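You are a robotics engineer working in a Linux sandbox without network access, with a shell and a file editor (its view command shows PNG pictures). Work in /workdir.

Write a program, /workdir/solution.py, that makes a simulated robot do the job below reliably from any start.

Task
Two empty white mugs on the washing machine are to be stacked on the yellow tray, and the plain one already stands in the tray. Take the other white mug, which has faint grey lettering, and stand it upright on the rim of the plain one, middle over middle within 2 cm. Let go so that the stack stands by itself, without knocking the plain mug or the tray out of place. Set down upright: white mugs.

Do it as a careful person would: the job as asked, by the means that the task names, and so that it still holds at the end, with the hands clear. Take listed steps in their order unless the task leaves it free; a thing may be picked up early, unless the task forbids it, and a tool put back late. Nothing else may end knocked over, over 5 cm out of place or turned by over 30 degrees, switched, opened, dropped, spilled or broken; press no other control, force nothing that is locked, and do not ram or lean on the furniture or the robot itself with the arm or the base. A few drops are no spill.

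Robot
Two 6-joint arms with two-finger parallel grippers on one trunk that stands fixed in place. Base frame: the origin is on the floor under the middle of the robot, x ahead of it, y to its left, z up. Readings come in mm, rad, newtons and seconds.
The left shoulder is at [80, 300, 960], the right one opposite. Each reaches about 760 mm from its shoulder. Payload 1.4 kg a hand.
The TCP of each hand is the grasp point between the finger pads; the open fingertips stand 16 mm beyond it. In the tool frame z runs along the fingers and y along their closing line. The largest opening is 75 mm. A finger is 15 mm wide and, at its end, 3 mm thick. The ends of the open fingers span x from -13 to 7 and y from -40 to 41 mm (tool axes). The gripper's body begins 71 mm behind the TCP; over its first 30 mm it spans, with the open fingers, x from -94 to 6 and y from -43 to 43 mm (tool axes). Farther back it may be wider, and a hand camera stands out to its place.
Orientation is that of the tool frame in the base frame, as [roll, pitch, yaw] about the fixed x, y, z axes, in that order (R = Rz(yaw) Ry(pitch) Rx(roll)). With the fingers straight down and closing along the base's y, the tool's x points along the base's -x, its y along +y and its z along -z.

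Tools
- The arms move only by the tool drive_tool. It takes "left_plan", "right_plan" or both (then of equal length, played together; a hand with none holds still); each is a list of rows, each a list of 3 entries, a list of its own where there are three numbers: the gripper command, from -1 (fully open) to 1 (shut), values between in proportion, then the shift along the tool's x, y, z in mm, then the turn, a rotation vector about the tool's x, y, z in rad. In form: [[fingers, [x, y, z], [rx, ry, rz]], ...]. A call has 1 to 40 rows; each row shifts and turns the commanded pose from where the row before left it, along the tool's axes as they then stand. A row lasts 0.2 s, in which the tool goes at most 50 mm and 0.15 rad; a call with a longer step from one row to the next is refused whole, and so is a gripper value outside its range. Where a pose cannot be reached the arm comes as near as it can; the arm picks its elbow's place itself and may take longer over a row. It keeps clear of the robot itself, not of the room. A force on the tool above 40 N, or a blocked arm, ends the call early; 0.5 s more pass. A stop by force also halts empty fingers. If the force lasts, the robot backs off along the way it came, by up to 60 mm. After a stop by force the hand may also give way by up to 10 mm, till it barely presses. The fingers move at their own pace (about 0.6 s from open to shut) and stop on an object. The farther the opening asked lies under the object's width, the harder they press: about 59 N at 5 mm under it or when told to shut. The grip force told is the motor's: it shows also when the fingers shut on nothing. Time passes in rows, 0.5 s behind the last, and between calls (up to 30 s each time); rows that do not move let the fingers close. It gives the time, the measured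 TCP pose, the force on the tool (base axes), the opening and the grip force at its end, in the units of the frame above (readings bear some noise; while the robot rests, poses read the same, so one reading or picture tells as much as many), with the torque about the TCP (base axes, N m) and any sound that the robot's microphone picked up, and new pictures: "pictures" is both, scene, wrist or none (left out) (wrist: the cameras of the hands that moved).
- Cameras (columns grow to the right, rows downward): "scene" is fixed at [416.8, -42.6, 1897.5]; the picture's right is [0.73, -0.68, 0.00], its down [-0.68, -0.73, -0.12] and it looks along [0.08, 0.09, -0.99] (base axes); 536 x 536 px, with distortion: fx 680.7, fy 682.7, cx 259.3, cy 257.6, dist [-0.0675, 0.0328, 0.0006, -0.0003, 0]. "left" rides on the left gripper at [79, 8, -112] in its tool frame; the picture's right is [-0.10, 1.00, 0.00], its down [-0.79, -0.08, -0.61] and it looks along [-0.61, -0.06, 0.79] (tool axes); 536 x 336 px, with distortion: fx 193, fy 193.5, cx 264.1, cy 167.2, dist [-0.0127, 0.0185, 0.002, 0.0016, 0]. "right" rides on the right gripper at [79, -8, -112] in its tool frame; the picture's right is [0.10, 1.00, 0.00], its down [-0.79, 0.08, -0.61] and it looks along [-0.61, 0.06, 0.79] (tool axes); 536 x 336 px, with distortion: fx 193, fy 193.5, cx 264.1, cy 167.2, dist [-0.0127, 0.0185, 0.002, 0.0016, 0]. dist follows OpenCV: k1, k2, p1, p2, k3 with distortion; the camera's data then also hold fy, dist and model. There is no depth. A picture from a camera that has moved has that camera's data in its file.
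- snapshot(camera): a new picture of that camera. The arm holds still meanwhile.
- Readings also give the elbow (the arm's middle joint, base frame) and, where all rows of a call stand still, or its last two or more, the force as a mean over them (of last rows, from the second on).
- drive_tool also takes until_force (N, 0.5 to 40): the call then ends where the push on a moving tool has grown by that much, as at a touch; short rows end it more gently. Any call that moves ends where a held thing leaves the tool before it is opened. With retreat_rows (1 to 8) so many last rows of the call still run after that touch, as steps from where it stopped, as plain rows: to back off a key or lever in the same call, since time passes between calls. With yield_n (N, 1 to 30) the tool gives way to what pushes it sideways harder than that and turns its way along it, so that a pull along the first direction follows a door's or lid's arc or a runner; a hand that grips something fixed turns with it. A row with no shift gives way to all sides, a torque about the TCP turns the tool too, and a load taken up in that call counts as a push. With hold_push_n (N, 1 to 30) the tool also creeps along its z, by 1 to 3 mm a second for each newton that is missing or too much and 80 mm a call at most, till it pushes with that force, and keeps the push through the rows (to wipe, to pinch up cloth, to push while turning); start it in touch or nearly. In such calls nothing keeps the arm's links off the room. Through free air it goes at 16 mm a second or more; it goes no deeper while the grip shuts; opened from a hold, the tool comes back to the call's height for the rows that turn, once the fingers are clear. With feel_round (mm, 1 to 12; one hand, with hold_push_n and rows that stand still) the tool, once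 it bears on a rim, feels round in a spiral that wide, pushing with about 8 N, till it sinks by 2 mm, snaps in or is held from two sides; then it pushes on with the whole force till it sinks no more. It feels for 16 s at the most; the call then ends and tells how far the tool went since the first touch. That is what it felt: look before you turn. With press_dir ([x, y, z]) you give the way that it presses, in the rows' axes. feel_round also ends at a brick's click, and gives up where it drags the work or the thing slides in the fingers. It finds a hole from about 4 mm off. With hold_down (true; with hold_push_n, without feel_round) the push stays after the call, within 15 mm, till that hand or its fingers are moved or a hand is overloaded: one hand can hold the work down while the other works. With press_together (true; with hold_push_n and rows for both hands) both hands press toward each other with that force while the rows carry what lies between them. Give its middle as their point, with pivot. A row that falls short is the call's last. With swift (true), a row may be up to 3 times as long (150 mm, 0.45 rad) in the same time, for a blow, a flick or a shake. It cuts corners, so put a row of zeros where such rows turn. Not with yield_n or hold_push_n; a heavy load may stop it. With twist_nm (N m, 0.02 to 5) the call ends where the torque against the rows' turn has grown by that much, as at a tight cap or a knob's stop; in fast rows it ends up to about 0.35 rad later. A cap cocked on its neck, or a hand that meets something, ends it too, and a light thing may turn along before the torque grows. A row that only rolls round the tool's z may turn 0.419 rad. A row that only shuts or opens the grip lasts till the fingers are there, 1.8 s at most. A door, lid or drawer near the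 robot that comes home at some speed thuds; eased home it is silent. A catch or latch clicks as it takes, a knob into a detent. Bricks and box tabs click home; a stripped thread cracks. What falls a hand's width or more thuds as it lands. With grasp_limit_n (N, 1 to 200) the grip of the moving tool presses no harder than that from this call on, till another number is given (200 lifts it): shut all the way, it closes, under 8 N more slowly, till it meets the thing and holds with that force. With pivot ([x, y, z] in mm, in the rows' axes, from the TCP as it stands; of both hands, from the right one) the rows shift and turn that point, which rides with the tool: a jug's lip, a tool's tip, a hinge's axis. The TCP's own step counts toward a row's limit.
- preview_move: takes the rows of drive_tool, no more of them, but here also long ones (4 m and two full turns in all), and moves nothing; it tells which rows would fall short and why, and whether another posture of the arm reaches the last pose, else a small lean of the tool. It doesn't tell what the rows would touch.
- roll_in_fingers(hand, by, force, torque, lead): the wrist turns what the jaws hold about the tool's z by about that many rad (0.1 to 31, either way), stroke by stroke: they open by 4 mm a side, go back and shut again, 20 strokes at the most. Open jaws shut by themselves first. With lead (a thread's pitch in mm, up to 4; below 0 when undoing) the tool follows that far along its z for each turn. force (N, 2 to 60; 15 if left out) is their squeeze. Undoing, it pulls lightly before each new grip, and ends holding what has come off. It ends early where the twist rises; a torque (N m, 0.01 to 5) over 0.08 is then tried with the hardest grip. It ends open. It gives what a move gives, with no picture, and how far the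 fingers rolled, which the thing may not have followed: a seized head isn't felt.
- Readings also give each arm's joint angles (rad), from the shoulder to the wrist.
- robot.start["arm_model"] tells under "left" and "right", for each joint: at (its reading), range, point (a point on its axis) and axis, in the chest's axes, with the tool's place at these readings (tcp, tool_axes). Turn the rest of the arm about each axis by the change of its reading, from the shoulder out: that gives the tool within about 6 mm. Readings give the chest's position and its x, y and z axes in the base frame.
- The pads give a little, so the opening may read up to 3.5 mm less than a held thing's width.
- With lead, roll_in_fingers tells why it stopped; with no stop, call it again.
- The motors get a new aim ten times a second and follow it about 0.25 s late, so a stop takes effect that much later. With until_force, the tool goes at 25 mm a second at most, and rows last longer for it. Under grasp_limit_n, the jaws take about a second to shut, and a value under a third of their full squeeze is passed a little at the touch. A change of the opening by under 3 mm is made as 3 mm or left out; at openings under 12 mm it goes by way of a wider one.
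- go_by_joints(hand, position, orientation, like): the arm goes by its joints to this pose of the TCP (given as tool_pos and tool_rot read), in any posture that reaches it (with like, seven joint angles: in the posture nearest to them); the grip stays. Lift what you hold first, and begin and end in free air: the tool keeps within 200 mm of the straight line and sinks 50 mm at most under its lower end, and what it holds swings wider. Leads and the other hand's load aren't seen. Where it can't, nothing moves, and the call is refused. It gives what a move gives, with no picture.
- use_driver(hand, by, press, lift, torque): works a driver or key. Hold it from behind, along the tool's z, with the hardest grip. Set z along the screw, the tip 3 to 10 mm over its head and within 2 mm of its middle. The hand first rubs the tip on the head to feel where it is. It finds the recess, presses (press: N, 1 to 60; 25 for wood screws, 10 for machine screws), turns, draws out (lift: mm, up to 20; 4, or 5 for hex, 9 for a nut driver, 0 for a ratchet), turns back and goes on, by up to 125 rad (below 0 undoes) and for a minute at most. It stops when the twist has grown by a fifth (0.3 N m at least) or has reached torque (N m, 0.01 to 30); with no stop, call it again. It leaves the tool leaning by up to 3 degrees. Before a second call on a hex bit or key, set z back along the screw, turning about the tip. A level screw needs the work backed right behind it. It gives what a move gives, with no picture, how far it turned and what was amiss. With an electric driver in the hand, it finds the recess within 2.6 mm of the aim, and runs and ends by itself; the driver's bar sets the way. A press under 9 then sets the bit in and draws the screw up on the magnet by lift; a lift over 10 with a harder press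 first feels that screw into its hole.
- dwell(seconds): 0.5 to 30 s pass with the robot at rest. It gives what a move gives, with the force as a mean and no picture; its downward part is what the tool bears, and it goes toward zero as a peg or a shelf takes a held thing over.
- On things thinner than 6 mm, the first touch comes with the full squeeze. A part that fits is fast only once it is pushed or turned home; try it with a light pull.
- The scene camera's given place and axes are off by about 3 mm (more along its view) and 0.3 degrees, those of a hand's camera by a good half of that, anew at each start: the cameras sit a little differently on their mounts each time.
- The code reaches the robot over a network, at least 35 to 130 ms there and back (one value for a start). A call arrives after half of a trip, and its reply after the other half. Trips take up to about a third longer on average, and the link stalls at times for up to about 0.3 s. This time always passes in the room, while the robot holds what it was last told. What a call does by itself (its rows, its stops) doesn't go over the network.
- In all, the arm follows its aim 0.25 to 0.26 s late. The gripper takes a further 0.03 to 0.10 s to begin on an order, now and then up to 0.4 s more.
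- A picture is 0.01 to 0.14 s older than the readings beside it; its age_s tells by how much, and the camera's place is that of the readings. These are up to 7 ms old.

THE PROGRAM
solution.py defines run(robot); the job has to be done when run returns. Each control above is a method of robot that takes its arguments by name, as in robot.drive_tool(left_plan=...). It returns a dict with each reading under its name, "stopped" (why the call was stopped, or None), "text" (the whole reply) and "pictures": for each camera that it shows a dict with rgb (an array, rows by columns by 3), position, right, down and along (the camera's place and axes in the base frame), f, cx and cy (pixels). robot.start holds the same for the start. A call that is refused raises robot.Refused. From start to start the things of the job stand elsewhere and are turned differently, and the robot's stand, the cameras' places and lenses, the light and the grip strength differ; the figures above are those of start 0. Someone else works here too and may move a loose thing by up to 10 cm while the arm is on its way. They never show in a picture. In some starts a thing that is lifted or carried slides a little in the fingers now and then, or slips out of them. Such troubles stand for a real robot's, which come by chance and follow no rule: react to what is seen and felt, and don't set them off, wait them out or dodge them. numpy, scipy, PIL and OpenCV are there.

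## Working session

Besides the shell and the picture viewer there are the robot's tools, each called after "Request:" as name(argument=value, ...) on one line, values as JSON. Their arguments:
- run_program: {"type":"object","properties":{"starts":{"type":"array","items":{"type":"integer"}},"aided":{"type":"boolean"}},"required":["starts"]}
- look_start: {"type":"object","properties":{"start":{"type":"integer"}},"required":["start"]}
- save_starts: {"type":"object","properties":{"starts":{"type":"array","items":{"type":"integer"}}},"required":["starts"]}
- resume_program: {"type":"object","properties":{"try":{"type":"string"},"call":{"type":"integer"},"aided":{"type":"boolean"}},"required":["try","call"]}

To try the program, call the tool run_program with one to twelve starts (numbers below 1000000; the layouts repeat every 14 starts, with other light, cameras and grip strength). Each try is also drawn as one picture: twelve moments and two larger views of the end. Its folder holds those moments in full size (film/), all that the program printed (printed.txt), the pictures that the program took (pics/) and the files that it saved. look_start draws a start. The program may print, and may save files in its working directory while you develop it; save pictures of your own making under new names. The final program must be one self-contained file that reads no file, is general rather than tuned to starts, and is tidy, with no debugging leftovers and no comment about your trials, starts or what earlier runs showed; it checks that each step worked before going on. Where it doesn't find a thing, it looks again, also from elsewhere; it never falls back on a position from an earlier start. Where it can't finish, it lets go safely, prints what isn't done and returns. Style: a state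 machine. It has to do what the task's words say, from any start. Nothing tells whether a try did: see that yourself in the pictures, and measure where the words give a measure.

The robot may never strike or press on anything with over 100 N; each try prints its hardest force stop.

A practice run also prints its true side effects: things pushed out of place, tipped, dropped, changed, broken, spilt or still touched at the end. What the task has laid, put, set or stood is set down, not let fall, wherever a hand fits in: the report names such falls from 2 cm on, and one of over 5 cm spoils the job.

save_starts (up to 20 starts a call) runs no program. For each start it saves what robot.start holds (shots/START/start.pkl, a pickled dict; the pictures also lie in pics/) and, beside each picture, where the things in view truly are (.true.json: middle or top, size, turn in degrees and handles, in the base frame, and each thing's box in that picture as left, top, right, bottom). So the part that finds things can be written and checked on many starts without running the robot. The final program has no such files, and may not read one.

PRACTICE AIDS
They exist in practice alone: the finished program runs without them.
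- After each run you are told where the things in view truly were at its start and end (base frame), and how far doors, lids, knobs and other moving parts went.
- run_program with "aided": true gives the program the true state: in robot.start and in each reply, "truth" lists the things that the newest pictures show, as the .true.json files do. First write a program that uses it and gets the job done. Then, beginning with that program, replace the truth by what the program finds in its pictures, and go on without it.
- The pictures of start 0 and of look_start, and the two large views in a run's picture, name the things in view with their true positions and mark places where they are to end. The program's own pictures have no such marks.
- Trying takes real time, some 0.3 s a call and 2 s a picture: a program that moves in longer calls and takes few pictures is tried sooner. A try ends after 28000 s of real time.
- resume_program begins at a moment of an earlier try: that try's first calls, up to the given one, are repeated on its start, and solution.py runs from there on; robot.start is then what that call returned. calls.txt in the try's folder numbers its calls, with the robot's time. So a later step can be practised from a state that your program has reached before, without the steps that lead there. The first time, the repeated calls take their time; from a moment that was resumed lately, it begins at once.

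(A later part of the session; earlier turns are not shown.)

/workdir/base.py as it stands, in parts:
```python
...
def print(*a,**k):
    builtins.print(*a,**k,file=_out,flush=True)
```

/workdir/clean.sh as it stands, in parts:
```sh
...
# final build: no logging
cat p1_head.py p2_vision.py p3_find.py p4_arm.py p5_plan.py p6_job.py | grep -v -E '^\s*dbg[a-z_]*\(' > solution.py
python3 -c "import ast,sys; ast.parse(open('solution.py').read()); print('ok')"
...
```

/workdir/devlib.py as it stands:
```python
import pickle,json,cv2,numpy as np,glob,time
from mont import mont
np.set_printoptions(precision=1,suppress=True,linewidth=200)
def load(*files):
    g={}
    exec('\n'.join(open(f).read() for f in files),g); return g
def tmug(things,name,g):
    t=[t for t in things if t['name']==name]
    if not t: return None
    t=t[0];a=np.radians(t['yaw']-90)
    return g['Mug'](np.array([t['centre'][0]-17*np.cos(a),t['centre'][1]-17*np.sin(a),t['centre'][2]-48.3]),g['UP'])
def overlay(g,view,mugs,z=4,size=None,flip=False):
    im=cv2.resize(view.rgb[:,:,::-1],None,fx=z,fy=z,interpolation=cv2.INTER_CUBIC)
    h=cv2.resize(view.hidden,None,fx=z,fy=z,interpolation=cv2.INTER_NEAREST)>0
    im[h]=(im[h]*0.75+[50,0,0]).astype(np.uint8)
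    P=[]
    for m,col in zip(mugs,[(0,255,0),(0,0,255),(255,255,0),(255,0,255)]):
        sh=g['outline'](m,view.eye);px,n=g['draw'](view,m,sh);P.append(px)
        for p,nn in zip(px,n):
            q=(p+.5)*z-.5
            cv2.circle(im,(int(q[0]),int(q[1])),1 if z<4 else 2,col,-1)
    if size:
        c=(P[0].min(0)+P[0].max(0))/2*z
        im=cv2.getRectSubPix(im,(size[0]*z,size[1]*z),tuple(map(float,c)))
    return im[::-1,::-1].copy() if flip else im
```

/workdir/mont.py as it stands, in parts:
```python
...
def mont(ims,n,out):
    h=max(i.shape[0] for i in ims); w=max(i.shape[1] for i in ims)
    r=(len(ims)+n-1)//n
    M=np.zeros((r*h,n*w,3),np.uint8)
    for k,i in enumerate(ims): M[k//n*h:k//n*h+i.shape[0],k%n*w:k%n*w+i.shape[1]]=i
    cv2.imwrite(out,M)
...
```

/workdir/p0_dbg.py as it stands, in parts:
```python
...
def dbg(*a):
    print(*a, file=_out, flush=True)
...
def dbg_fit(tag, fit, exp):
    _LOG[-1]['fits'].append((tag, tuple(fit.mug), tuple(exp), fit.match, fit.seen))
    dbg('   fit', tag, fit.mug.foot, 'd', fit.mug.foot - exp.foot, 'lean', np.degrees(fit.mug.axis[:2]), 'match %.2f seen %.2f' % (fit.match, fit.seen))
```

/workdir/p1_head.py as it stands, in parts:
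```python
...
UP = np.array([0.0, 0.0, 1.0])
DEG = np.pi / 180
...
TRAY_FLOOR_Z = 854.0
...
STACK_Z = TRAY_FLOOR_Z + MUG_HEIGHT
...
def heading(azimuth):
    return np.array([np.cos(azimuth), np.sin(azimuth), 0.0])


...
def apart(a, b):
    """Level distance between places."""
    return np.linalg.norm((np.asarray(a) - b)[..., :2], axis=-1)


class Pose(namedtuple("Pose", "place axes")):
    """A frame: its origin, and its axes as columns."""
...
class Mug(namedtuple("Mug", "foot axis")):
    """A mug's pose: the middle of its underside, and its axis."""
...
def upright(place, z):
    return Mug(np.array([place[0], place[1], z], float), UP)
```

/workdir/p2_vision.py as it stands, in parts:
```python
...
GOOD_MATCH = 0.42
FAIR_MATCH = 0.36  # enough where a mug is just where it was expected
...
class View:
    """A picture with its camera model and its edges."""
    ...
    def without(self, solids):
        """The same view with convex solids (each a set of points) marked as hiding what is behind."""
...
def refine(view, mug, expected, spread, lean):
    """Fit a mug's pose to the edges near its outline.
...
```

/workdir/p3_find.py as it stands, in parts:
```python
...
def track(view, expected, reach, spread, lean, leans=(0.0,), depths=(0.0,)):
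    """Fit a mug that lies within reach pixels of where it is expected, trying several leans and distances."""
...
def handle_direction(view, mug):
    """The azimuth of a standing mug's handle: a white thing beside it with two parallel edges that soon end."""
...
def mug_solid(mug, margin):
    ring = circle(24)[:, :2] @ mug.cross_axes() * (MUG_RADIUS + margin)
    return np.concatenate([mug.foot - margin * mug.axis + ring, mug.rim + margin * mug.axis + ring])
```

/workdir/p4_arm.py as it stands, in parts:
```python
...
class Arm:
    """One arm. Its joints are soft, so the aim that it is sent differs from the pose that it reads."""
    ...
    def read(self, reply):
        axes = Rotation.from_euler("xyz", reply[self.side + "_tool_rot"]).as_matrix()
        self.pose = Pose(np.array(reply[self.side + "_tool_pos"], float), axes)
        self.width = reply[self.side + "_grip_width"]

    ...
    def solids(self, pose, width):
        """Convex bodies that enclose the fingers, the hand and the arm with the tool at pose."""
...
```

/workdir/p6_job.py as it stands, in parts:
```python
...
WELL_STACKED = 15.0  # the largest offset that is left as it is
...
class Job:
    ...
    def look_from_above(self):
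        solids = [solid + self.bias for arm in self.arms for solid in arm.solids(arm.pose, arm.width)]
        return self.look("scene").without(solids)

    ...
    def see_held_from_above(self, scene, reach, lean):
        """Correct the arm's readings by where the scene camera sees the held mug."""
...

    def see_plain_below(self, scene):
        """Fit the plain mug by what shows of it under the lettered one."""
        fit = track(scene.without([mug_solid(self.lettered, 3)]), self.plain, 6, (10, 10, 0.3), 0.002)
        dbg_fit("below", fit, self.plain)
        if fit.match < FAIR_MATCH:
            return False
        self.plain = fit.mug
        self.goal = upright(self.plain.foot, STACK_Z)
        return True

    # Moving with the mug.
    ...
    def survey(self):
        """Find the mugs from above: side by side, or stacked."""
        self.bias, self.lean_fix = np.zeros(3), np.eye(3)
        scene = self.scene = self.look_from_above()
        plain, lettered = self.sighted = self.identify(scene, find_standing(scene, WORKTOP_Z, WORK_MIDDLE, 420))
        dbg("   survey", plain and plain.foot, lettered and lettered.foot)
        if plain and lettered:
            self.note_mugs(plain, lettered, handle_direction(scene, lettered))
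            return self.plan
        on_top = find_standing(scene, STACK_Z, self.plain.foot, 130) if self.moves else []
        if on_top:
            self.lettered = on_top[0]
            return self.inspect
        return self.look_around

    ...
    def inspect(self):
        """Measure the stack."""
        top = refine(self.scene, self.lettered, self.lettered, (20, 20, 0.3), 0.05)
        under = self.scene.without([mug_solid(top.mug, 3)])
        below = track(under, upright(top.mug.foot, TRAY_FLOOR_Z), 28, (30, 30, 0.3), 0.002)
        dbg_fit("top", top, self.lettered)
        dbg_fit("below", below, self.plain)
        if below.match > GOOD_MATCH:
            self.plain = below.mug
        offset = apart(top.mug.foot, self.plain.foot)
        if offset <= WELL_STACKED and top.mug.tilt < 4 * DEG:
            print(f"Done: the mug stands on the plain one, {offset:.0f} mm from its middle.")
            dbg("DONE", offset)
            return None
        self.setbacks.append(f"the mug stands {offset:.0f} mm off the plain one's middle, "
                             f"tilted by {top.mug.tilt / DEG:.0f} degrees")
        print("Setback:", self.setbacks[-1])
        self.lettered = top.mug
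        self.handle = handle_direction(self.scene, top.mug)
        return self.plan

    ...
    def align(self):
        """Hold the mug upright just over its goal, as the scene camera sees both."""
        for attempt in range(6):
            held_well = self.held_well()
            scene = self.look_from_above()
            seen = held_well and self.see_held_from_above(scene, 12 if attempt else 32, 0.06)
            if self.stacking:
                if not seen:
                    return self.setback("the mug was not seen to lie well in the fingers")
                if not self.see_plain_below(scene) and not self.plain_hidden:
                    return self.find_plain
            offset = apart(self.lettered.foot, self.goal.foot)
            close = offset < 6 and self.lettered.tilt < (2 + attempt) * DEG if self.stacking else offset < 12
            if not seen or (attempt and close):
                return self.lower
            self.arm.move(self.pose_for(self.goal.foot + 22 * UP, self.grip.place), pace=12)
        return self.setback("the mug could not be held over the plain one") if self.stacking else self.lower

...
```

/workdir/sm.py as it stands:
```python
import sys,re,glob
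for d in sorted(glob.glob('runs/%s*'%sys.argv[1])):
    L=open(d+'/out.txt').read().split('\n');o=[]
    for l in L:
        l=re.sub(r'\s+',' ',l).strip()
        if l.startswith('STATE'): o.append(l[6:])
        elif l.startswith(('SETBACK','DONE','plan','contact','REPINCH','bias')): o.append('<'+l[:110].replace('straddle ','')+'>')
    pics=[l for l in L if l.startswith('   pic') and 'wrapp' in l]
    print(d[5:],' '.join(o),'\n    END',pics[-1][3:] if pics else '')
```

```bash
cd /workdir; python3 sm.py 030 | cut -c1-900; grep -v "^   mv" runs/030_start82/out.txt | tail -60
```

```text
030_start116 clear_view survey plan <plan handle 3 [507.2 127.9 951. ] left 1 [ 50. -29.4 -26.2]> approach straddle <bias [ 4.2 -6.5 3.7] [ 2. -1.4]> pinch lift carry align lower <contact gap 0.1> release withdraw survey inspect <DONE 1.1601397049699138> 
    END pic 14 scene  wrapp [501 131 951] yaw 5 tilt 0 plain [500 130 854] yaw 0 tilt 0
030_start119 clear_view survey plan <plan handle 3 [497.1 82.6 951. ] left 1 [ 50. -33. -21.7]> approach straddle <bias [-1.2 0.8 -2.9] [3.4 1. ]> pinch lift carry align lower <contact gap -3.0> release withdraw survey inspect <DONE 1.542233133741186> 
    END pic 16 scene  wrapp [499 81 951] yaw 15 tilt 0 plain [500 80 854] yaw 0 tilt 0
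030_start122 clear_view survey plan <plan handle 3 [548.4 78.5 951. ] left 1 [ 39. -28.1 -30.1]> approach straddle <bias [ 1.7 10.4 -16.8] [-0.9 2.4]> pinch lift carry align lower <contact gap -5.1> release withdraw survey inspect <DONE 2.665918293757995> 
    END pic 14 scene  wrapp [548 82 951] yaw 4 tilt 0 plain [550 80 854] yaw 0 tilt 0
030_start125 clear_view survey plan <plan handle 3 [500.6 82.2 951. ] left 1 [ 50. -30.3 -21.6]> approach straddle <SETBACK the mug was lost from its place as the fingers came down> withdraw survey plan <plan handle 3 [ 432.5 -117.4 850. ] right -1 [56. 4.9 40.6]> approach straddle <bias [ 4.2 6.5 -2.8] [-1. 2.3]> pinch lift carry align lower release withdraw survey plan <plan handle 39 [500.6 82.2 951. ] right -1 [30. 20.6 47. ]> approach straddle <bias [ 2.3 7.2 -3.5] [-1.6 3.2]> pinch lift carry align lower <contact gap 5.8> release withdraw survey inspect <DONE 4.942035068400715> 
    END pic 28 scene  wrapp [505 83 951] yaw 61 tilt 0 plain [500 80 854] yaw 0 tilt 0
030_start130 clear_view survey plan <plan handle 3 [498.4 125.7 951. ] left 1 [ 50. -30. -26.8]> approach straddle <bias [ 1.8 -9.9 -0.7] [ 1.8 -1.5]> pinch lift carry align lower <contact gap 0.1> release withdraw survey inspect <DONE 2.7161509324979374> 
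    END pic 14 scene  wrapp [503 131 951] yaw 4 tilt 0 plain [500 130 854] yaw 0 tilt 0
030_start133 clear_view survey plan <plan handle 0 [496.9 81. 951. ] left 1 [ 50. -33.2 -21.9]> approach <SETBACK the hand's camera did not find the mug where it had been seen> withdraw survey plan <plan handle 3 [ 432.6 -120.5 850. ] right -1 [56. 10.2 30.1]> approach straddle <bias [-2. 5.9 -1.6] [-1. 2.1]> pinch lift carry align lower release withdraw survey plan <plan handle 21 [496.9 81. 951. ] left 1 [ 50. -14.1 -21.9]> approach straddle <bias [-5.1 0.1 -0.9] [2.5 1.6]> pinch lift carry align lower <contact gap -3.6> release withdraw survey inspect <DONE 0.9762189653607927> 
    END pic 27 scene  wrapp [500 80 951] yaw 15 tilt 0 plain [500 80 854] yaw 0 tilt 0
030_start138 clear_view survey plan <plan handle 0 [503.3 138.3 951. ] left 1 [ 50. -33.8 -15.2]> approach straddle <bias [ 6.3 9.5 -0.1] [1.7 0.6]> pinch lift carry align lower <contact gap -1.6> release withdraw survey inspect <DONE 1.8824750810213176> 
    END pic 14 scene  wrapp [502 132 951] yaw 22 tilt 0 plain [500 130 854] yaw 0 tilt 0
030_start82 clear_view survey plan <plan handle 0 [499.5 126. 951. ] left 1 [ 50. -35.2 -16.7]> approach straddle <bias [ 1.2 -3. -0.1] [1.9 0.6]> pinch lift carry <SETBACK the arm halted (stopped in row 6 (left hand): the held thing left the tool; the commanded pose is now > withdraw survey plan <plan handle 12 [499.4 128.1 951. ] left -1 [ 50. -44.2 -36.3]> approach straddle <bias [ 2.2 -5.9 1.1] [2.3 1. ]> pinch lift carry align lower <contact gap 0.1> release withdraw survey inspect <DONE 2.3936967548714567> 
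    END pic 25 scene  wrapp [488 139 951] yaw 19 tilt 0 plain [500 132 854] yaw 0 tilt 0
   fit hand [498.3 -84.8 975.3] d [ 1.   1.3 -0.4] lean [-6.5  8. ] match 0.42 seen 1.00
   held [-3.5 36.3 17.5] [-2.3 -2.4] depth 16.1
STATE align
   pic 15 left  wrapp [499 134 992] yaw 20 tilt 2 plain [500 132 854] yaw 0 tilt 0
   fit hand [497.6 133.8 991.1] d [-0.6 -0.3  0.7] lean [1.7 1.7] match 0.46 seen 1.00
   held [-4.2 36.4 18.2] [-2.5 -2. ] depth 17.1
   pic 16 scene  wrapp [499 134 992] yaw 20 tilt 2 plain [500 132 854] yaw 0 tilt 0
   fit above [497.2 130.5 992.2] d [-2.6  2.6  0. ] lean [1.6 0.1] match 0.80 seen 0.41
   off goal [-2.2  2.4 41.2] bias [-0.3 -3.3  1.1]
   fit below [499.7 127.8 854. ] d [ 0.3 -0.3  0. ] lean [-0.  0.] match 0.69 seen 0.28
   pic 17 left  wrapp [499 132 975] yaw 20 tilt 0 plain [500 132 854] yaw 0 tilt 0
   fit hand [498.7 131.8 974. ] d [ 0.   0.5 -0.1] lean [0.3 1.7] match 0.45 seen 1.00
   held [-4.1 36.6 18.1] [-2.3 -2.1] depth 16.9
   pic 18 scene  wrapp [499 132 975] yaw 20 tilt 0 plain [500 132 854] yaw 0 tilt 0
   fit above [498.3 128.9 975.2] d [-0.1  0.4  0. ] lean [0.3 0.4] match 0.75 seen 0.50
   off goal [-1.4  1.1 24.2] bias [-0.4 -2.9  1.1]
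   fit below [490.5 133.7 854. ] d [-9.2  5.9  0. ] lean [-0.  0.] match 0.45 seen 0.07
   pic 19 left  wrapp [491 136 974] yaw 19 tilt 1 plain [500 132 854] yaw 0 tilt 0
   fit hand [491.  136.1 972.6] d [ 0.1 -0.3 -0.2] lean [-0.1  1.3] match 0.47 seen 1.00
   held [-3.8 36.1 17.9] [-2.3 -2.3] depth 16.6
   pic 20 scene  wrapp [491 136 975] yaw 19 tilt 1 plain [500 132 854] yaw 0 tilt 0
   fit above [491.1 132.9 973.8] d [ 0.6 -0.3  0. ] lean [-0.7  0.3] match 0.77 seen 0.50
   off goal [ 0.6 -0.8 22.8] bias [ 0.1 -3.2  1.1]
   fit below [486.5 137.1 854. ] d [-4.   3.4  0. ] lean [-0.  0.] match 0.69 seen 0.13
   pic 21 left  wrapp [489 138 974] yaw 19 tilt 1 plain [500 132 854] yaw 0 tilt 0
   fit hand [486.6 139.5 972.6] d [-1.7  0.9  0.2] lean [0.1 0.7] match 0.48 seen 0.96
   held [-5.5 35.7 18. ] [-2.2 -2.4] depth 16.8
   pic 22 scene  wrapp [489 138 974] yaw 19 tilt 1 plain [500 132 854] yaw 0 tilt 0
   fit above [488.7 134.8 973.8] d [ 1.9 -1.5  0.1] lean [-0.5 -0. ] match 0.75 seen 0.50
   off goal [ 2.2 -2.3 22.8] bias [ 2.1 -4.7  1.1]
   fit below [486.4 137.1 854. ] d [-0.1  0.  -0. ] lean [-0.  0.] match 0.71 seen 0.18
STATE lower
   lost -11.7 gap 20.9
   lost 0.0 gap 18.0
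   lost 0.0 gap 15.0
   lost 0.0 gap 10.2
   lost 0.0 gap 7.9
   lost 0.0 gap 5.1
   lost 0.0 gap 1.3
   lost 1.9 gap 0.2
   lost 4.9 gap 0.2
   lost 7.5 gap -0.2
   lost 10.9 gap 0.2
   pic 23 left  wrapp [488 139 952] yaw 19 tilt 0 plain [500 132 854] yaw 0 tilt 0
   fit hand [485.7 140.7 949.9] d [-0.5 -0.6 -0.1] lean [0.1 1.1] match 0.46 seen 0.96
   held [-5.6 34.8 17.9] [-2.2 -2.4] depth 16.6
   contact gap 0.1
   pic 24 scene  wrapp [488 139 952] yaw 19 tilt 0 plain [500 132 854] yaw 0 tilt 0
   fit above [487.7 135.  951. ] d [-0.1 -1.   0. ] lean [-0.6  0.5] match 0.78 seen 0.46
   off goal [ 1.3 -2.1  0. ] bias [ 2.  -5.6  1.1]
   fit below [486.5 137.2 854. ] d [ 0.1  0.  -0. ] lean [-0.  0.] match 0.68 seen 0.16
STATE release
STATE withdraw
STATE survey
   pic 25 scene  wrapp [488 139 951] yaw 19 tilt 0 plain [500 132 854] yaw 0 tilt 0
   survey None None
STATE inspect
   fit top [487.6 135.1 951. ] d [ 0.2 -0.5  0. ] lean [-0.2  0.6] match 0.81 seen 1.00
   fit below [486.5 137.2 854. ] d [-0.  0. -0.] lean [0. 0.] match 0.68 seen 0.16
DONE 2.3936967548714567
```

View /workdir/runs/030_start82/film.png

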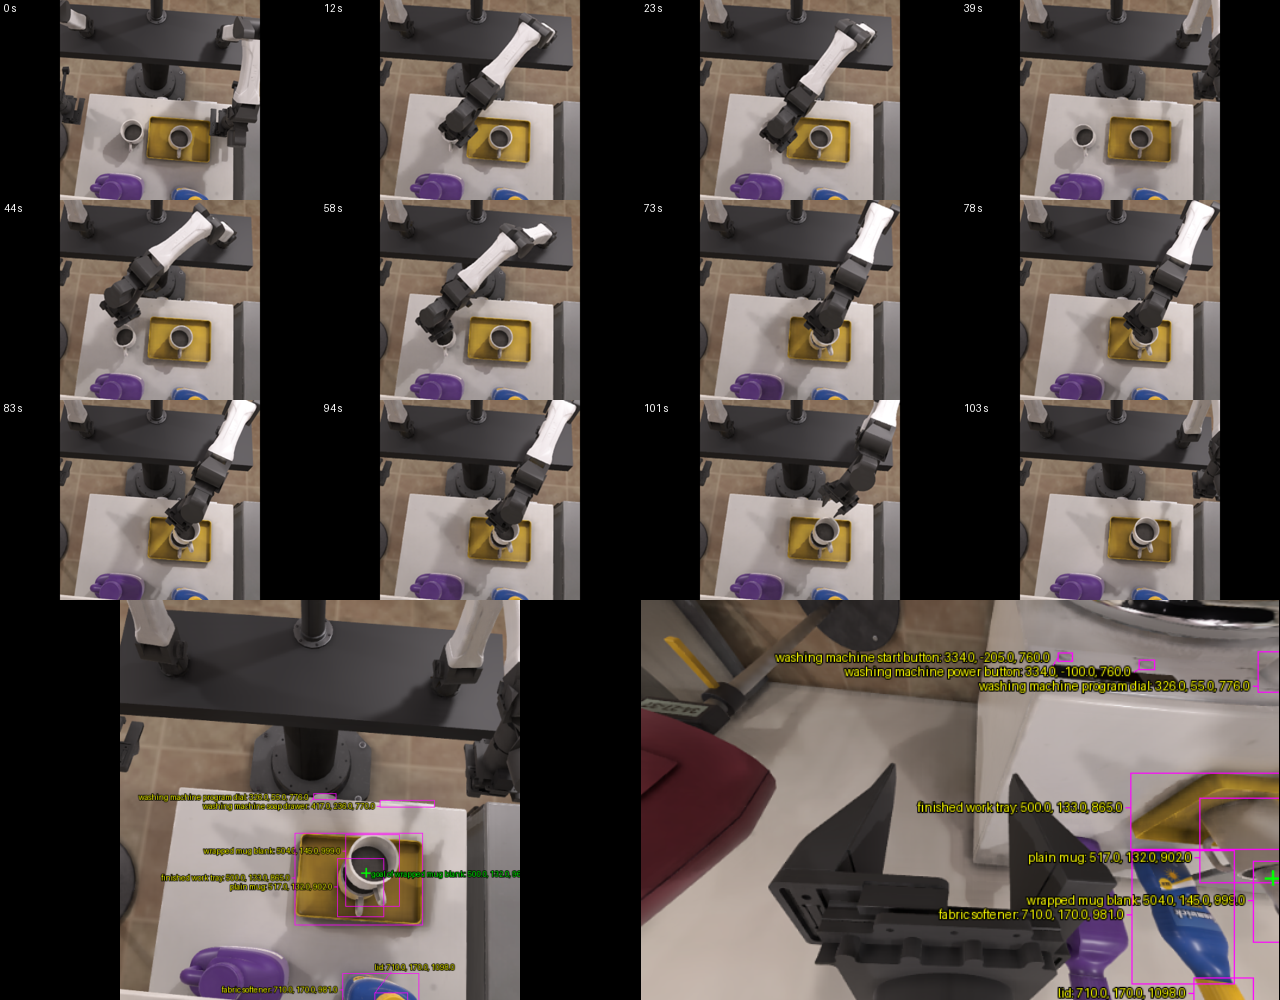

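```bash
cd /workdir; cat p0_dbg.py; python3 - <<'EOF'
from devlib import *
g=load('p1_head.py','p2_vision.py','p3_find.py');g['dbg_fit']=lambda *a:None;globals().update(g)
L=pickle.load(open('runs/030_start82/log.pkl','rb'))
print(L[16].keys())
ims=[]
true=Mug(np.array([499.6,128,854.]),UP)
for i in (16,18,20,22,24,25):
    e=L[i];v=View(e['pic']);M=[Mug(*f[1]) for f in e['fits']]
    ims.append(overlay(g,v,[true,M[-1]],4,(110,110)))
mont(ims,3,'m1.png')
EOF
```

```text
import pickle as _pk, sys as _sys
np.set_printoptions(precision=1, suppress=True, linewidth=200)
_out = open('out.txt', 'w'); _LOG = []; _TR = [None]
def dbg(*a):
    print(*a, file=_out, flush=True)
def dbg_move(arm, r, aim):
    az = azimuth_of(arm.pose.place - arm.base); B = slanted(az, 0)[:, ::-1] * [1, 1, -1]
    dbg('   mv', arm.side[0], r['t'], arm.pose.place, 'lag', (aim.place - arm.pose.place) @ B, np.degrees(rotvec(aim.axes @ arm.pose.axes.T)) @ B,
        'F', np.array(r[arm.side + '_force']) @ B, 'w', arm.width, 'slack %.0f' % arm.slack(aim), r['stopped'] or '',
        [l for l in r['text'].split('\n') if not l.startswith(('t:', 'left_', 'right_', 'chest', 'left joints', 'right joints')) and l != r['stopped']] or '')
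def dbg_pic(job, cam, r):
    st = _sys._getframe(1)
    while st.f_back.f_code.co_name != 'run': st = st.f_back
    _LOG.append(dict(cam=cam, pic=r['pictures'][cam], truth=r.get('truth'), state=st.f_code.co_name, fits=[],
                     arms={a.side: (tuple(a.pose), a.width) for a in job.arms}, bias=job.bias.copy()))
    s = ''
    for t in r.get('truth') or []:
        if 'mug' in t['name']:
            a = np.radians(t['yaw'] - 90)
            s += ' %s [%.0f %.0f %.0f] yaw %.0f tilt %.0f' % (t['name'][:5], t['centre'][0] - 17 * np.cos(a), t['centre'][1] - 17 * np.sin(a), t['centre'][2] - 48.3, t['yaw'] - 90, t['tilt'])
    dbg('   pic', len(_LOG) - 1, cam, s)
def dbg_fit(tag, fit, exp):
    _LOG[-1]['fits'].append((tag, tuple(fit.mug), tuple(exp), fit.match, fit.seen))
    dbg('   fit', tag, fit.mug.foot, 'd', fit.mug.foot - exp.foot, 'lean', np.degrees(fit.mug.axis[:2]), 'match %.2f seen %.2f' % (fit.match, fit.seen))
dict_keys(['cam', 'pic', 'truth', 'state', 'fits', 'arms', 'bias'])
```

View /workdir/m1.png

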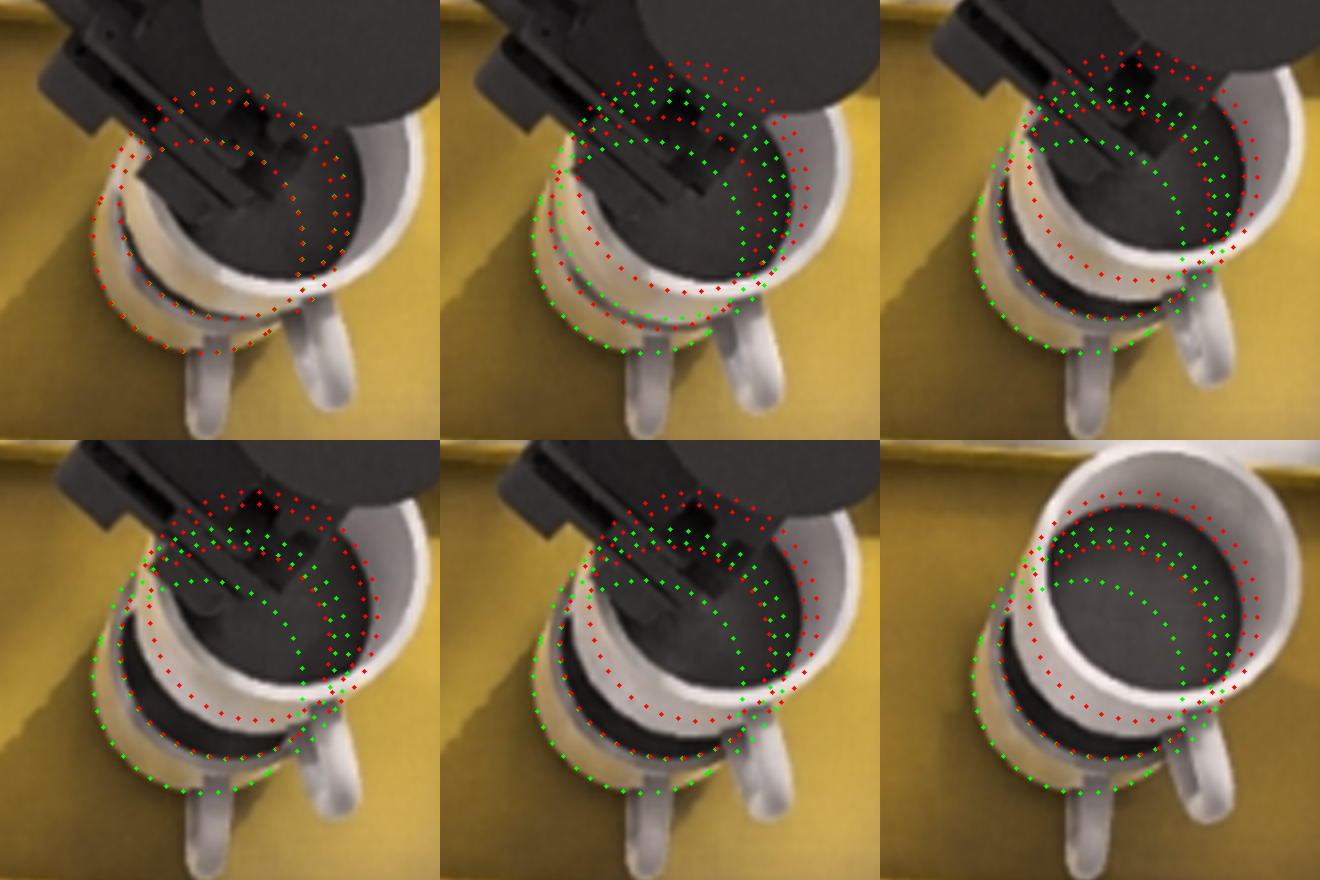

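```bash
cd /workdir; cat > t_below.py <<'EOF'
from devlib import *
import types,multiprocessing as mp
g=load('p1_head.py','p2_vision.py','p3_find.py','p4_arm.py');g['dbg_fit']=lambda *a:None;globals().update(g)
S=pickle.load(open('shots/0/start.pkl','rb'))
ARMS={s:Arm(types.SimpleNamespace(start=S),s) for s in ('left','right')}
def one(d):
    try: L=pickle.load(open(d+'/log.pkl','rb'))
    except: return []
    out=[];prior=None
    for i,e in enumerate(L):
        if e['cam']!='scene': continue
        tags={f[0]:f for f in e['fits']}
        if 'below' not in tags:
            if e['state']=='survey': prior=None
            continue
        b=tags['below']; top=Mug(*(tags.get('above') or tags.get('top'))[1])
        if prior is None: prior=Mug(*b[2])
        v=View(e['pic']).without([so+e['bias'] for s,(p,w) in e['arms'].items() for so in ARMS[s].solids(Pose(*p),w)]+[mug_solid(top,3)])
        st=refine(v,prior,prior,(3,3,0.3),0.002)
        pert=[]
        for r in (8,12,16,22,35):
            for a in range(4):
                p=upright(prior.foot+r*heading(a*np.pi/2+i),854); f=refine(v,p,p,(3,3,0.3),0.002)
                pert.append((r,f.match,apart(f.mug.foot,p.foot),f.seen))
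        out.append(dict(d=d[5:],i=i,state=e['state'],old=apart(b[1][0],prior.foot),oldm=b[3],olds=b[4],m=st.match,s=st.seen,dev=apart(st.mug.foot,prior.foot),pert=pert))
    return out
if __name__=='__main__':
    ds=[d for d in sorted(glob.glob('runs/0*')) if int(d[5:8])>=20]
    with mp.Pool(4) as P: R=sum(P.map(one,ds),[])
    pickle.dump(R,open('below.pkl','wb'))
EOF
time python3 t_below.py; python3 - <<'EOF'
import pickle,numpy as np
R=pickle.load(open('below.pkl','rb'));print(len(R))
for r in R:
    if r['old']>3 or r['dev']>2.5 or r['m']<0.42: print(r['d'],r['i'],r['state'],'old %.1f m %.2f s %.2f | stay dev %.1f m %.2f s %.2f'%(r['old'],r['oldm'],r['olds'],r['dev'],r['m'],r['s']))
P=np.array([p for r in R for p in r['pert']])
for r in (8,12,16,22,35):
    q=P[P[:,0]==r]; print(r,[(t,'%.3f'%np.mean((q[:,1]>t)&(q[:,2]<4))) for t in (0.36,0.42,0.5)])
EOF
```

```text
286
027_start74 32 align old 0.8 m 0.00 s 0.00 | stay dev 0.0 m 0.00 s 0.00
027_start74 36 align old 0.8 m 0.16 s 0.01 | stay dev 0.0 m 0.00 s 0.00
027_start74 38 align old 0.1 m 0.00 s 0.00 | stay dev 0.0 m 0.00 s 0.00
027_start74 40 lower old 0.1 m 0.00 s 0.00 | stay dev 0.0 m 0.00 s 0.00
030_start82 18 align old 10.5 m 0.45 s 0.07 | stay dev 0.4 m 0.61 s 0.21
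030_start82 20 align old 15.7 m 0.69 s 0.13 | stay dev 0.2 m 0.73 s 0.37
030_start82 22 align old 15.8 m 0.71 s 0.18 | stay dev 0.1 m 0.73 s 0.42
030_start82 24 lower old 15.8 m 0.68 s 0.16 | stay dev 0.1 m 0.72 s 0.40
030_start82 25 survey old 15.8 m 0.68 s 0.16 | stay dev 0.1 m 0.72 s 0.40
8 [(0.36, '0.143'), (0.42, '0.063'), (0.5, '0.011')]
12 [(0.36, '0.020'), (0.42, '0.003'), (0.5, '0.001')]
16 [(0.36, '0.003'), (0.42, '0.003'), (0.5, '0.003')]
22 [(0.36, '0.005'), (0.42, '0.003'), (0.5, '0.001')]
35 [(0.36, '0.008'), (0.42, '0.005'), (0.5, '0.005')]
real	1m4.521s
user	1m59.587s
sys	0m3.320s
```

```bash
cd /workdir; cat > st6.py <<'EOF'
import glob,re,sys,pickle,numpy as np
lo=int(sys.argv[1]) if len(sys.argv)>1 else 22
for d in sorted(glob.glob('runs/0*')):
    if int(d[5:8])<lo: continue
    try: L=pickle.load(open(d+'/log.pkl','rb'))
    except: continue
    T={t['name']:t for t in (L[-1]['truth'] or [])}
    a,b=T.get('wrapped mug blank'),T.get('plain mug')
    if not a or not b or a['centre'][2]<990: continue
    ax=lambda t:np.array(t['centre'][:2])-17*np.array([np.cos(np.radians(t['yaw']-90)),np.sin(np.radians(t['yaw']-90))])
    plans=[re.sub(r'\s+',' ',l.split(']',1)[1]).strip() for l in open(d+'/out.txt') if l.startswith('   plan')]
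    print(d[5:],'axis %.0f box %.0f turn %.0f'%(np.linalg.norm(ax(a)-ax(b)),np.linalg.norm(np.subtract(a['centre'],b['centre'])[:2]),a['yaw']-b['yaw']),plans[-3:])
EOF
python3 st6.py 20; python3 - <<'EOF'
from PIL import Image
im=Image.open('/workdir/runs/030_start82/film.png').crop((250,820,520,930)).resize((1350,550),Image.LANCZOS);im.save('/workdir/m1.png')
EOF
```

```text
020_start42 axis 3 box 5 turn 16 ['left 1 [ 33. -35. -23.7]', 'left 1 [ 33. -35. -23.7]']
022_start15 axis 2 box 6 turn 17 ['left -1 [ 36. -56.4 -60.8]', 'left 1 [ 50. -43.6 -21.4]']
022_start4 axis 0 box 14 turn 49 ['left 1 [ 56. -39.7 4.1]']
022_start8 axis 2 box 5 turn 16 ['left 1 [ 39. -36.3 -29.5]', 'left 1 [ 39. -23. -29.5]', 'left 1 [ 39. -21.6 -29.5]']
024_start54 axis 0 box 3 turn 11 ['left 1 [ 50. -34.7 -26.1]']
024_start55 axis 1 box 3 turn 8 ['left 1 [ 50. -30.5 -21.9]']
024_start56 axis 1 box 8 turn 26 ['left 1 [ 33. -33.8 -12.6]']
024_start57 axis 4 box 7 turn -17 ['right -1 [56. 8.1 16.9]', 'right 1 [56. 16.3 25.5]', 'left 1 [ 42. -28.6 -51.4]']
024_start58 axis 5 box 7 turn 40 ['right -1 [56. 6.2 22.2]', 'right -1 [30. 4.7 40. ]']
024_start59 axis 2 box 1 turn -3 ['left 1 [ 42. -21. -23.8]', 'left 1 [ 39. -19.5 -33.8]']
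024_start60 axis 1 box 2 turn -6 ['left 1 [ 50. -29.8 -36.6]']
024_start61 axis 3 box 2 turn 17 ['left 1 [ 46. -34.5 -16.3]', 'left 1 [ 36. -32. -16.3]']
024_start62 axis 3 box 4 turn -1 ['right -1 [56. 7.8 21.6]', 'right -1 [56. 13.8 20.1]', 'left 1 [ 42. -34.1 -36.4]']
024_start64 axis 2 box 9 turn 26 ['left 1 [ 39. -29.5 -20.1]', 'left 1 [ 42. -30.9 -10.1]']
024_start67 axis 2 box 7 turn 18 ['left 1 [ 36. -34.4 -8.6]', 'left 1 [ 42. -24.8 1.3]']
024_start70 axis 3 box 9 turn 26 ['left 1 [ 33. -34.4 -12.9]', 'left 1 [ 33. -40.3 -12.9]']
025_start57 axis 2 box 1 turn -1 ['right -1 [56. 4.9 15.1]', 'left 1 [ 42. -32.3 -51.4]', 'left 1 [ 46. -26.9 -41.4]']
025_start58 axis 1 box 13 turn 41 ['right -1 [56. 6.2 22.2]', 'left -1 [ 50. -44. -15.8]']
025_start67 axis 3 box 3 turn 4 ['left 1 [ 36. -34.4 -8.6]', 'left 1 [ 36. -34.7 -8.6]']
025_start72 axis 1 box 4 turn 14 ['right -1 [56. 7.5 24. ]', 'left 1 [ 56. -6.2 -15.8]']
026_start11 axis 1 box 4 turn 15 ['left 1 [ 36. -34.5 -18.8]', 'left 1 [ 36. -30.9 -18.8]', 'left 1 [ 36. -21. -18.8]']
026_start13 axis 1 box 1 turn -2 ['left 1 [ 50. -21.7 -21.8]', 'right -1 [56. 6.5 17. ]', 'left 1 [ 46. -22.6 -41.8]']
026_start4 axis 4 box 13 turn 36 ['left 1 [ 56. -29.4 4.1]', 'left 1 [ 56. -19.7 4.1]']
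026_start58 axis 1 box 13 turn 46 ['right -1 [56. 6.2 22.2]', 'left -1 [ 50. -43.9 -15.8]', 'left -1 [ 50. -44.1 -15.8]']
026_start67 axis 2 box 8 turn 27 ['left 1 [ 36. -34.4 -8.6]', 'left 1 [ 36. -34.3 -8.6]']
026_start8 axis 3 box 4 turn 9 ['left 1 [ 39. -29.1 -29.5]', 'left 1 [ 39. -30.4 -29.5]', 'left 1 [ 39. -28.5 -29.4]']
027_start73 axis 2 box 3 turn 17 ['left 1 [ 39. -31.7 -24.4]', 'left 1 [ 42. -33.8 -24.5]']
027_start74 axis 1 box 22 turn 82 ['left -1 [ 46. -54.9 3.8]', 'right -1 [56. 15.7 26.5]', 'left -1 [ 46. -48.4 3.8]']
027_start75 axis 3 box 5 turn 27 ['right -1 [56. 14.5 33.7]', 'left 1 [ 46. -21.7 -16.6]']
027_start76 axis 5 box 15 turn 32 ['right 1 [56. 18.3 32.9]', 'right 1 [33. 17.9 48.3]']
027_start77 axis 2 box 6 turn 28 ['left 1 [ 50. -42.9 -11.8]', 'right -1 [56. 6. 11.8]', 'left 1 [ 50. -31. -11.8]']
027_start78 axis 5 box 4 turn 5 ['left 1 [ 39. -29.2 -29.4]', 'left 1 [ 39. -30.9 -29.4]']
027_start79 axis 0 box 1 turn 3 ['left 1 [ 50. -24.2 -36.1]', 'left 1 [ 50. -29.3 -36.1]']
027_start80 axis 4 box 12 turn 32 ['left 1 [ 42. -28.3 -9.9]', 'left 1 [ 42. -23.3 -9.9]']
027_start81 axis 2 box 6 turn 18 ['left 1 [ 36. -34.4 -18.5]']
027_start84 axis 7 box 7 turn 16 ['left 1 [ 33. -34. -22.4]', 'left 1 [ 33. -23.9 -22.4]']
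027_start85 axis 1 box 6 turn 18 ['left 1 [ 50. -14.1 -22.5]', 'right -1 [56. 8.3 27.9]', 'left 1 [ 46. -10. -22.5]']
027_start89 axis 2 box 4 turn -10 ['left 1 [ 46. -33.6 -45.5]']
028_start73 axis 3 box 6 turn 12 ['left 1 [ 42. -21.5 -24.5]', 'left 1 [ 42. -25.1 -24.4]', 'left 1 [ 42. -15.1 -24.4]']
028_start76 axis 2 box 12 turn 39 ['right 1 [56. 18. 32.5]', 'left 1 [56. -7.8 -6.7]', 'left 1 [56. -7.9 -6.7]']
028_start78 axis 1 box 1 turn 0 ['left 1 [ 39. -29.2 -29.4]', 'left 1 [ 36. -29.3 -29.4]', 'left 1 [ 36. -19.3 -29.4]']
028_start84 axis 2 box 7 turn 17 ['left 1 [ 33. -13.2 -22.4]', 'left -1 [ 30. -39.7 -50.6]', 'left 1 [ 33. -2.3 -22.4]']
029_start110 axis 3 box 5 turn 28 ['left 1 [ 56. -35.2 -16.3]', 'left 1 [ 56. -35.7 -16.3]']
029_start17 axis 1 box 1 turn 1 ['left 1 [ 42. -21.6 -24.3]']
029_start79 axis 2 box 1 turn 3 ['left 1 [ 50. -24.2 -36.1]', 'left 1 [ 50. -13.5 -36.1]', 'left 1 [ 50. -13.6 -36.1]']
029_start87 axis 1 box 7 turn 24 ['left 1 [ 39. -31.5 -14.3]']
029_start92 axis 4 box 4 turn 3 ['left 1 [ 39. -29.9 -30.2]', 'left 1 [ 39. -35.5 -30.3]']
029_start93 axis 2 box 1 turn 9 ['left 1 [ 50. -24. -15.7]']
029_start96 axis 2 box 4 turn 19 ['left 1 [ 50. -35.2 -16.9]', 'left 1 [ 50. -31.3 -16.9]', 'left 1 [ 50. -17.5 -16.9]']
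030_start116 axis 1 box 2 turn 5 ['left 1 [ 50. -29.4 -26.2]']
030_start119 axis 2 box 5 turn 15 ['left 1 [ 50. -33. -21.7]']
030_start122 axis 3 box 4 turn 4 ['left 1 [ 39. -28.1 -30.1]']
030_start125 axis 6 box 18 turn 61 ['left 1 [ 50. -30.3 -21.6]', 'right -1 [56. 4.9 40.6]', 'right -1 [30. 20.6 47. ]']
030_start130 axis 3 box 4 turn 4 ['left 1 [ 50. -30. -26.8]']
030_start133 axis 1 box 4 turn 15 ['left 1 [ 50. -33.2 -21.9]', 'right -1 [56. 10.2 30.1]', 'left 1 [ 50. -14.1 -21.9]']
030_start138 axis 3 box 8 turn 22 ['left 1 [ 50. -33.8 -15.2]']
030_start82 axis 14 box 18 turn 19 ['left 1 [ 50. -35.2 -16.7]', 'left -1 [ 50. -44.2 -36.3]']
```

```bash
cd /workdir; cp p5_plan.py bak/p5_v7.py; cp p6_job.py bak/p6_v7.py
python3 - <<'EOF'
def sub(f,a,b):
    s=open(f).read(); assert s.count(a)==1,(f,a,s.count(a)); open(f,'w').write(s.replace(a,b))
sub('p6_job.py','''    def see_plain_below(self, scene):
        """Fit the plain mug by what shows of it under the lettered one."""
        fit = track(scene.without([mug_solid(self.lettered, 3)]), self.plain, 6, (10, 10, 0.3), 0.002)
        dbg_fit("below", fit, self.plain)
        if fit.match < FAIR_MATCH:
            return False
        self.plain = fit.mug
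        self.goal = upright(self.plain.foot, STACK_Z)
        return True
''','''    def plain_in_place(self, scene):
        """Whether what shows of the plain mug under the lettered one lies where the whole of it was seen."""
        fit = refine(scene.without([mug_solid(self.lettered, 3)]), self.plain, self.plain, (3, 3, 0.3), 0.002)
        dbg_fit("below", fit, self.plain)
        return fit.match > GOOD_MATCH and apart(fit.mug.foot, self.plain.foot) < 4
''')
sub('p6_job.py','''                if not self.see_plain_below(scene) and not self.plain_hidden:
''','''                if not self.plain_hidden and not self.plain_in_place(scene):
''')
sub('p6_job.py','''            scene = self.look_from_above()
            if self.see_held_from_above(scene, 12, 0.015):
                self.see_plain_below(scene)
                if apart(self.lettered.foot, self.goal.foot) < (10 if firm else WELL_STACKED):
                    return self.release
''','''            seen = self.see_held_from_above(self.look_from_above(), 12, 0.015)
            if seen and apart(self.lettered.foot, self.goal.foot) < (10 if firm else WELL_STACKED):
                return self.release
''')
sub('p6_job.py','''        top = refine(self.scene, self.lettered, self.lettered, (20, 20, 0.3), 0.05)
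        under = self.scene.without([mug_solid(top.mug, 3)])
        below = track(under, upright(top.mug.foot, TRAY_FLOOR_Z), 28, (30, 30, 0.3), 0.002)
        dbg_fit("top", top, self.lettered)
        dbg_fit("below", below, self.plain)
        if below.match > GOOD_MATCH:
            self.plain = below.mug
        offset = apart(top.mug.foot, self.plain.foot)
        if offset <= WELL_STACKED and top.mug.tilt < 4 * DEG:
''','''        top = self.lettered = refine(self.scene, self.lettered, self.lettered, (20, 20, 0.3), 0.05).mug
        dbg("   top", top.foot, np.degrees(top.tilt))
        if not self.plain_in_place(self.scene):
            below = track(self.scene.without([mug_solid(top, 3)]), upright(top.foot, TRAY_FLOOR_Z), 28, (30, 30, 0.3), 0.002)
            dbg_fit("below", below, self.plain)
            if below.match > GOOD_MATCH:
                self.plain = below.mug
        offset = apart(top.foot, self.plain.foot)
        if offset <= WELL_STACKED and top.tilt < 4 * DEG:
''')
sub('p6_job.py','''                             f"tilted by {top.mug.tilt / DEG:.0f} degrees")
        print("Setback:", self.setbacks[-1])
        self.lettered = top.mug
        self.handle = handle_direction(self.scene, top.mug)
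''','''                             f"tilted by {top.tilt / DEG:.0f} degrees")
        print("Setback:", self.setbacks[-1])
        self.handle = handle_direction(self.scene, top)
''')
EOF
cat > t_handle.py <<'EOF'
from devlib import *
import multiprocessing as mp
g=load('p1_head.py','p2_vision.py','p3_find.py');g['dbg_fit']=lambda *a:None;globals().update(g)
def one(d):
    try: e=pickle.load(open(d+'/log.pkl','rb'))[0]
    except: return None
    if e['cam']!='scene' or not e['truth']: return None
    v=View(e['pic']); m=tmug(e['truth'],'plain mug',g)
    if m is None: return None
    m=track(v,m,10,(20,20,0.3),0.002).mug
    return round(np.degrees(handle_direction(v,m)))
if __name__=='__main__':
    ds=[d for d in sorted(glob.glob('runs/0*')) if int(d[5:8])>=12]
    with mp.Pool(4) as P: R=P.map(one,ds)
    from collections import Counter
    print(Counter(R)); print([(d,r) for d,r in zip(ds,R) if r and abs(r)>10])
EOF
python3 t_handle.py
```

```text
Counter({0: 74, None: 16, 3: 3})
[]
```

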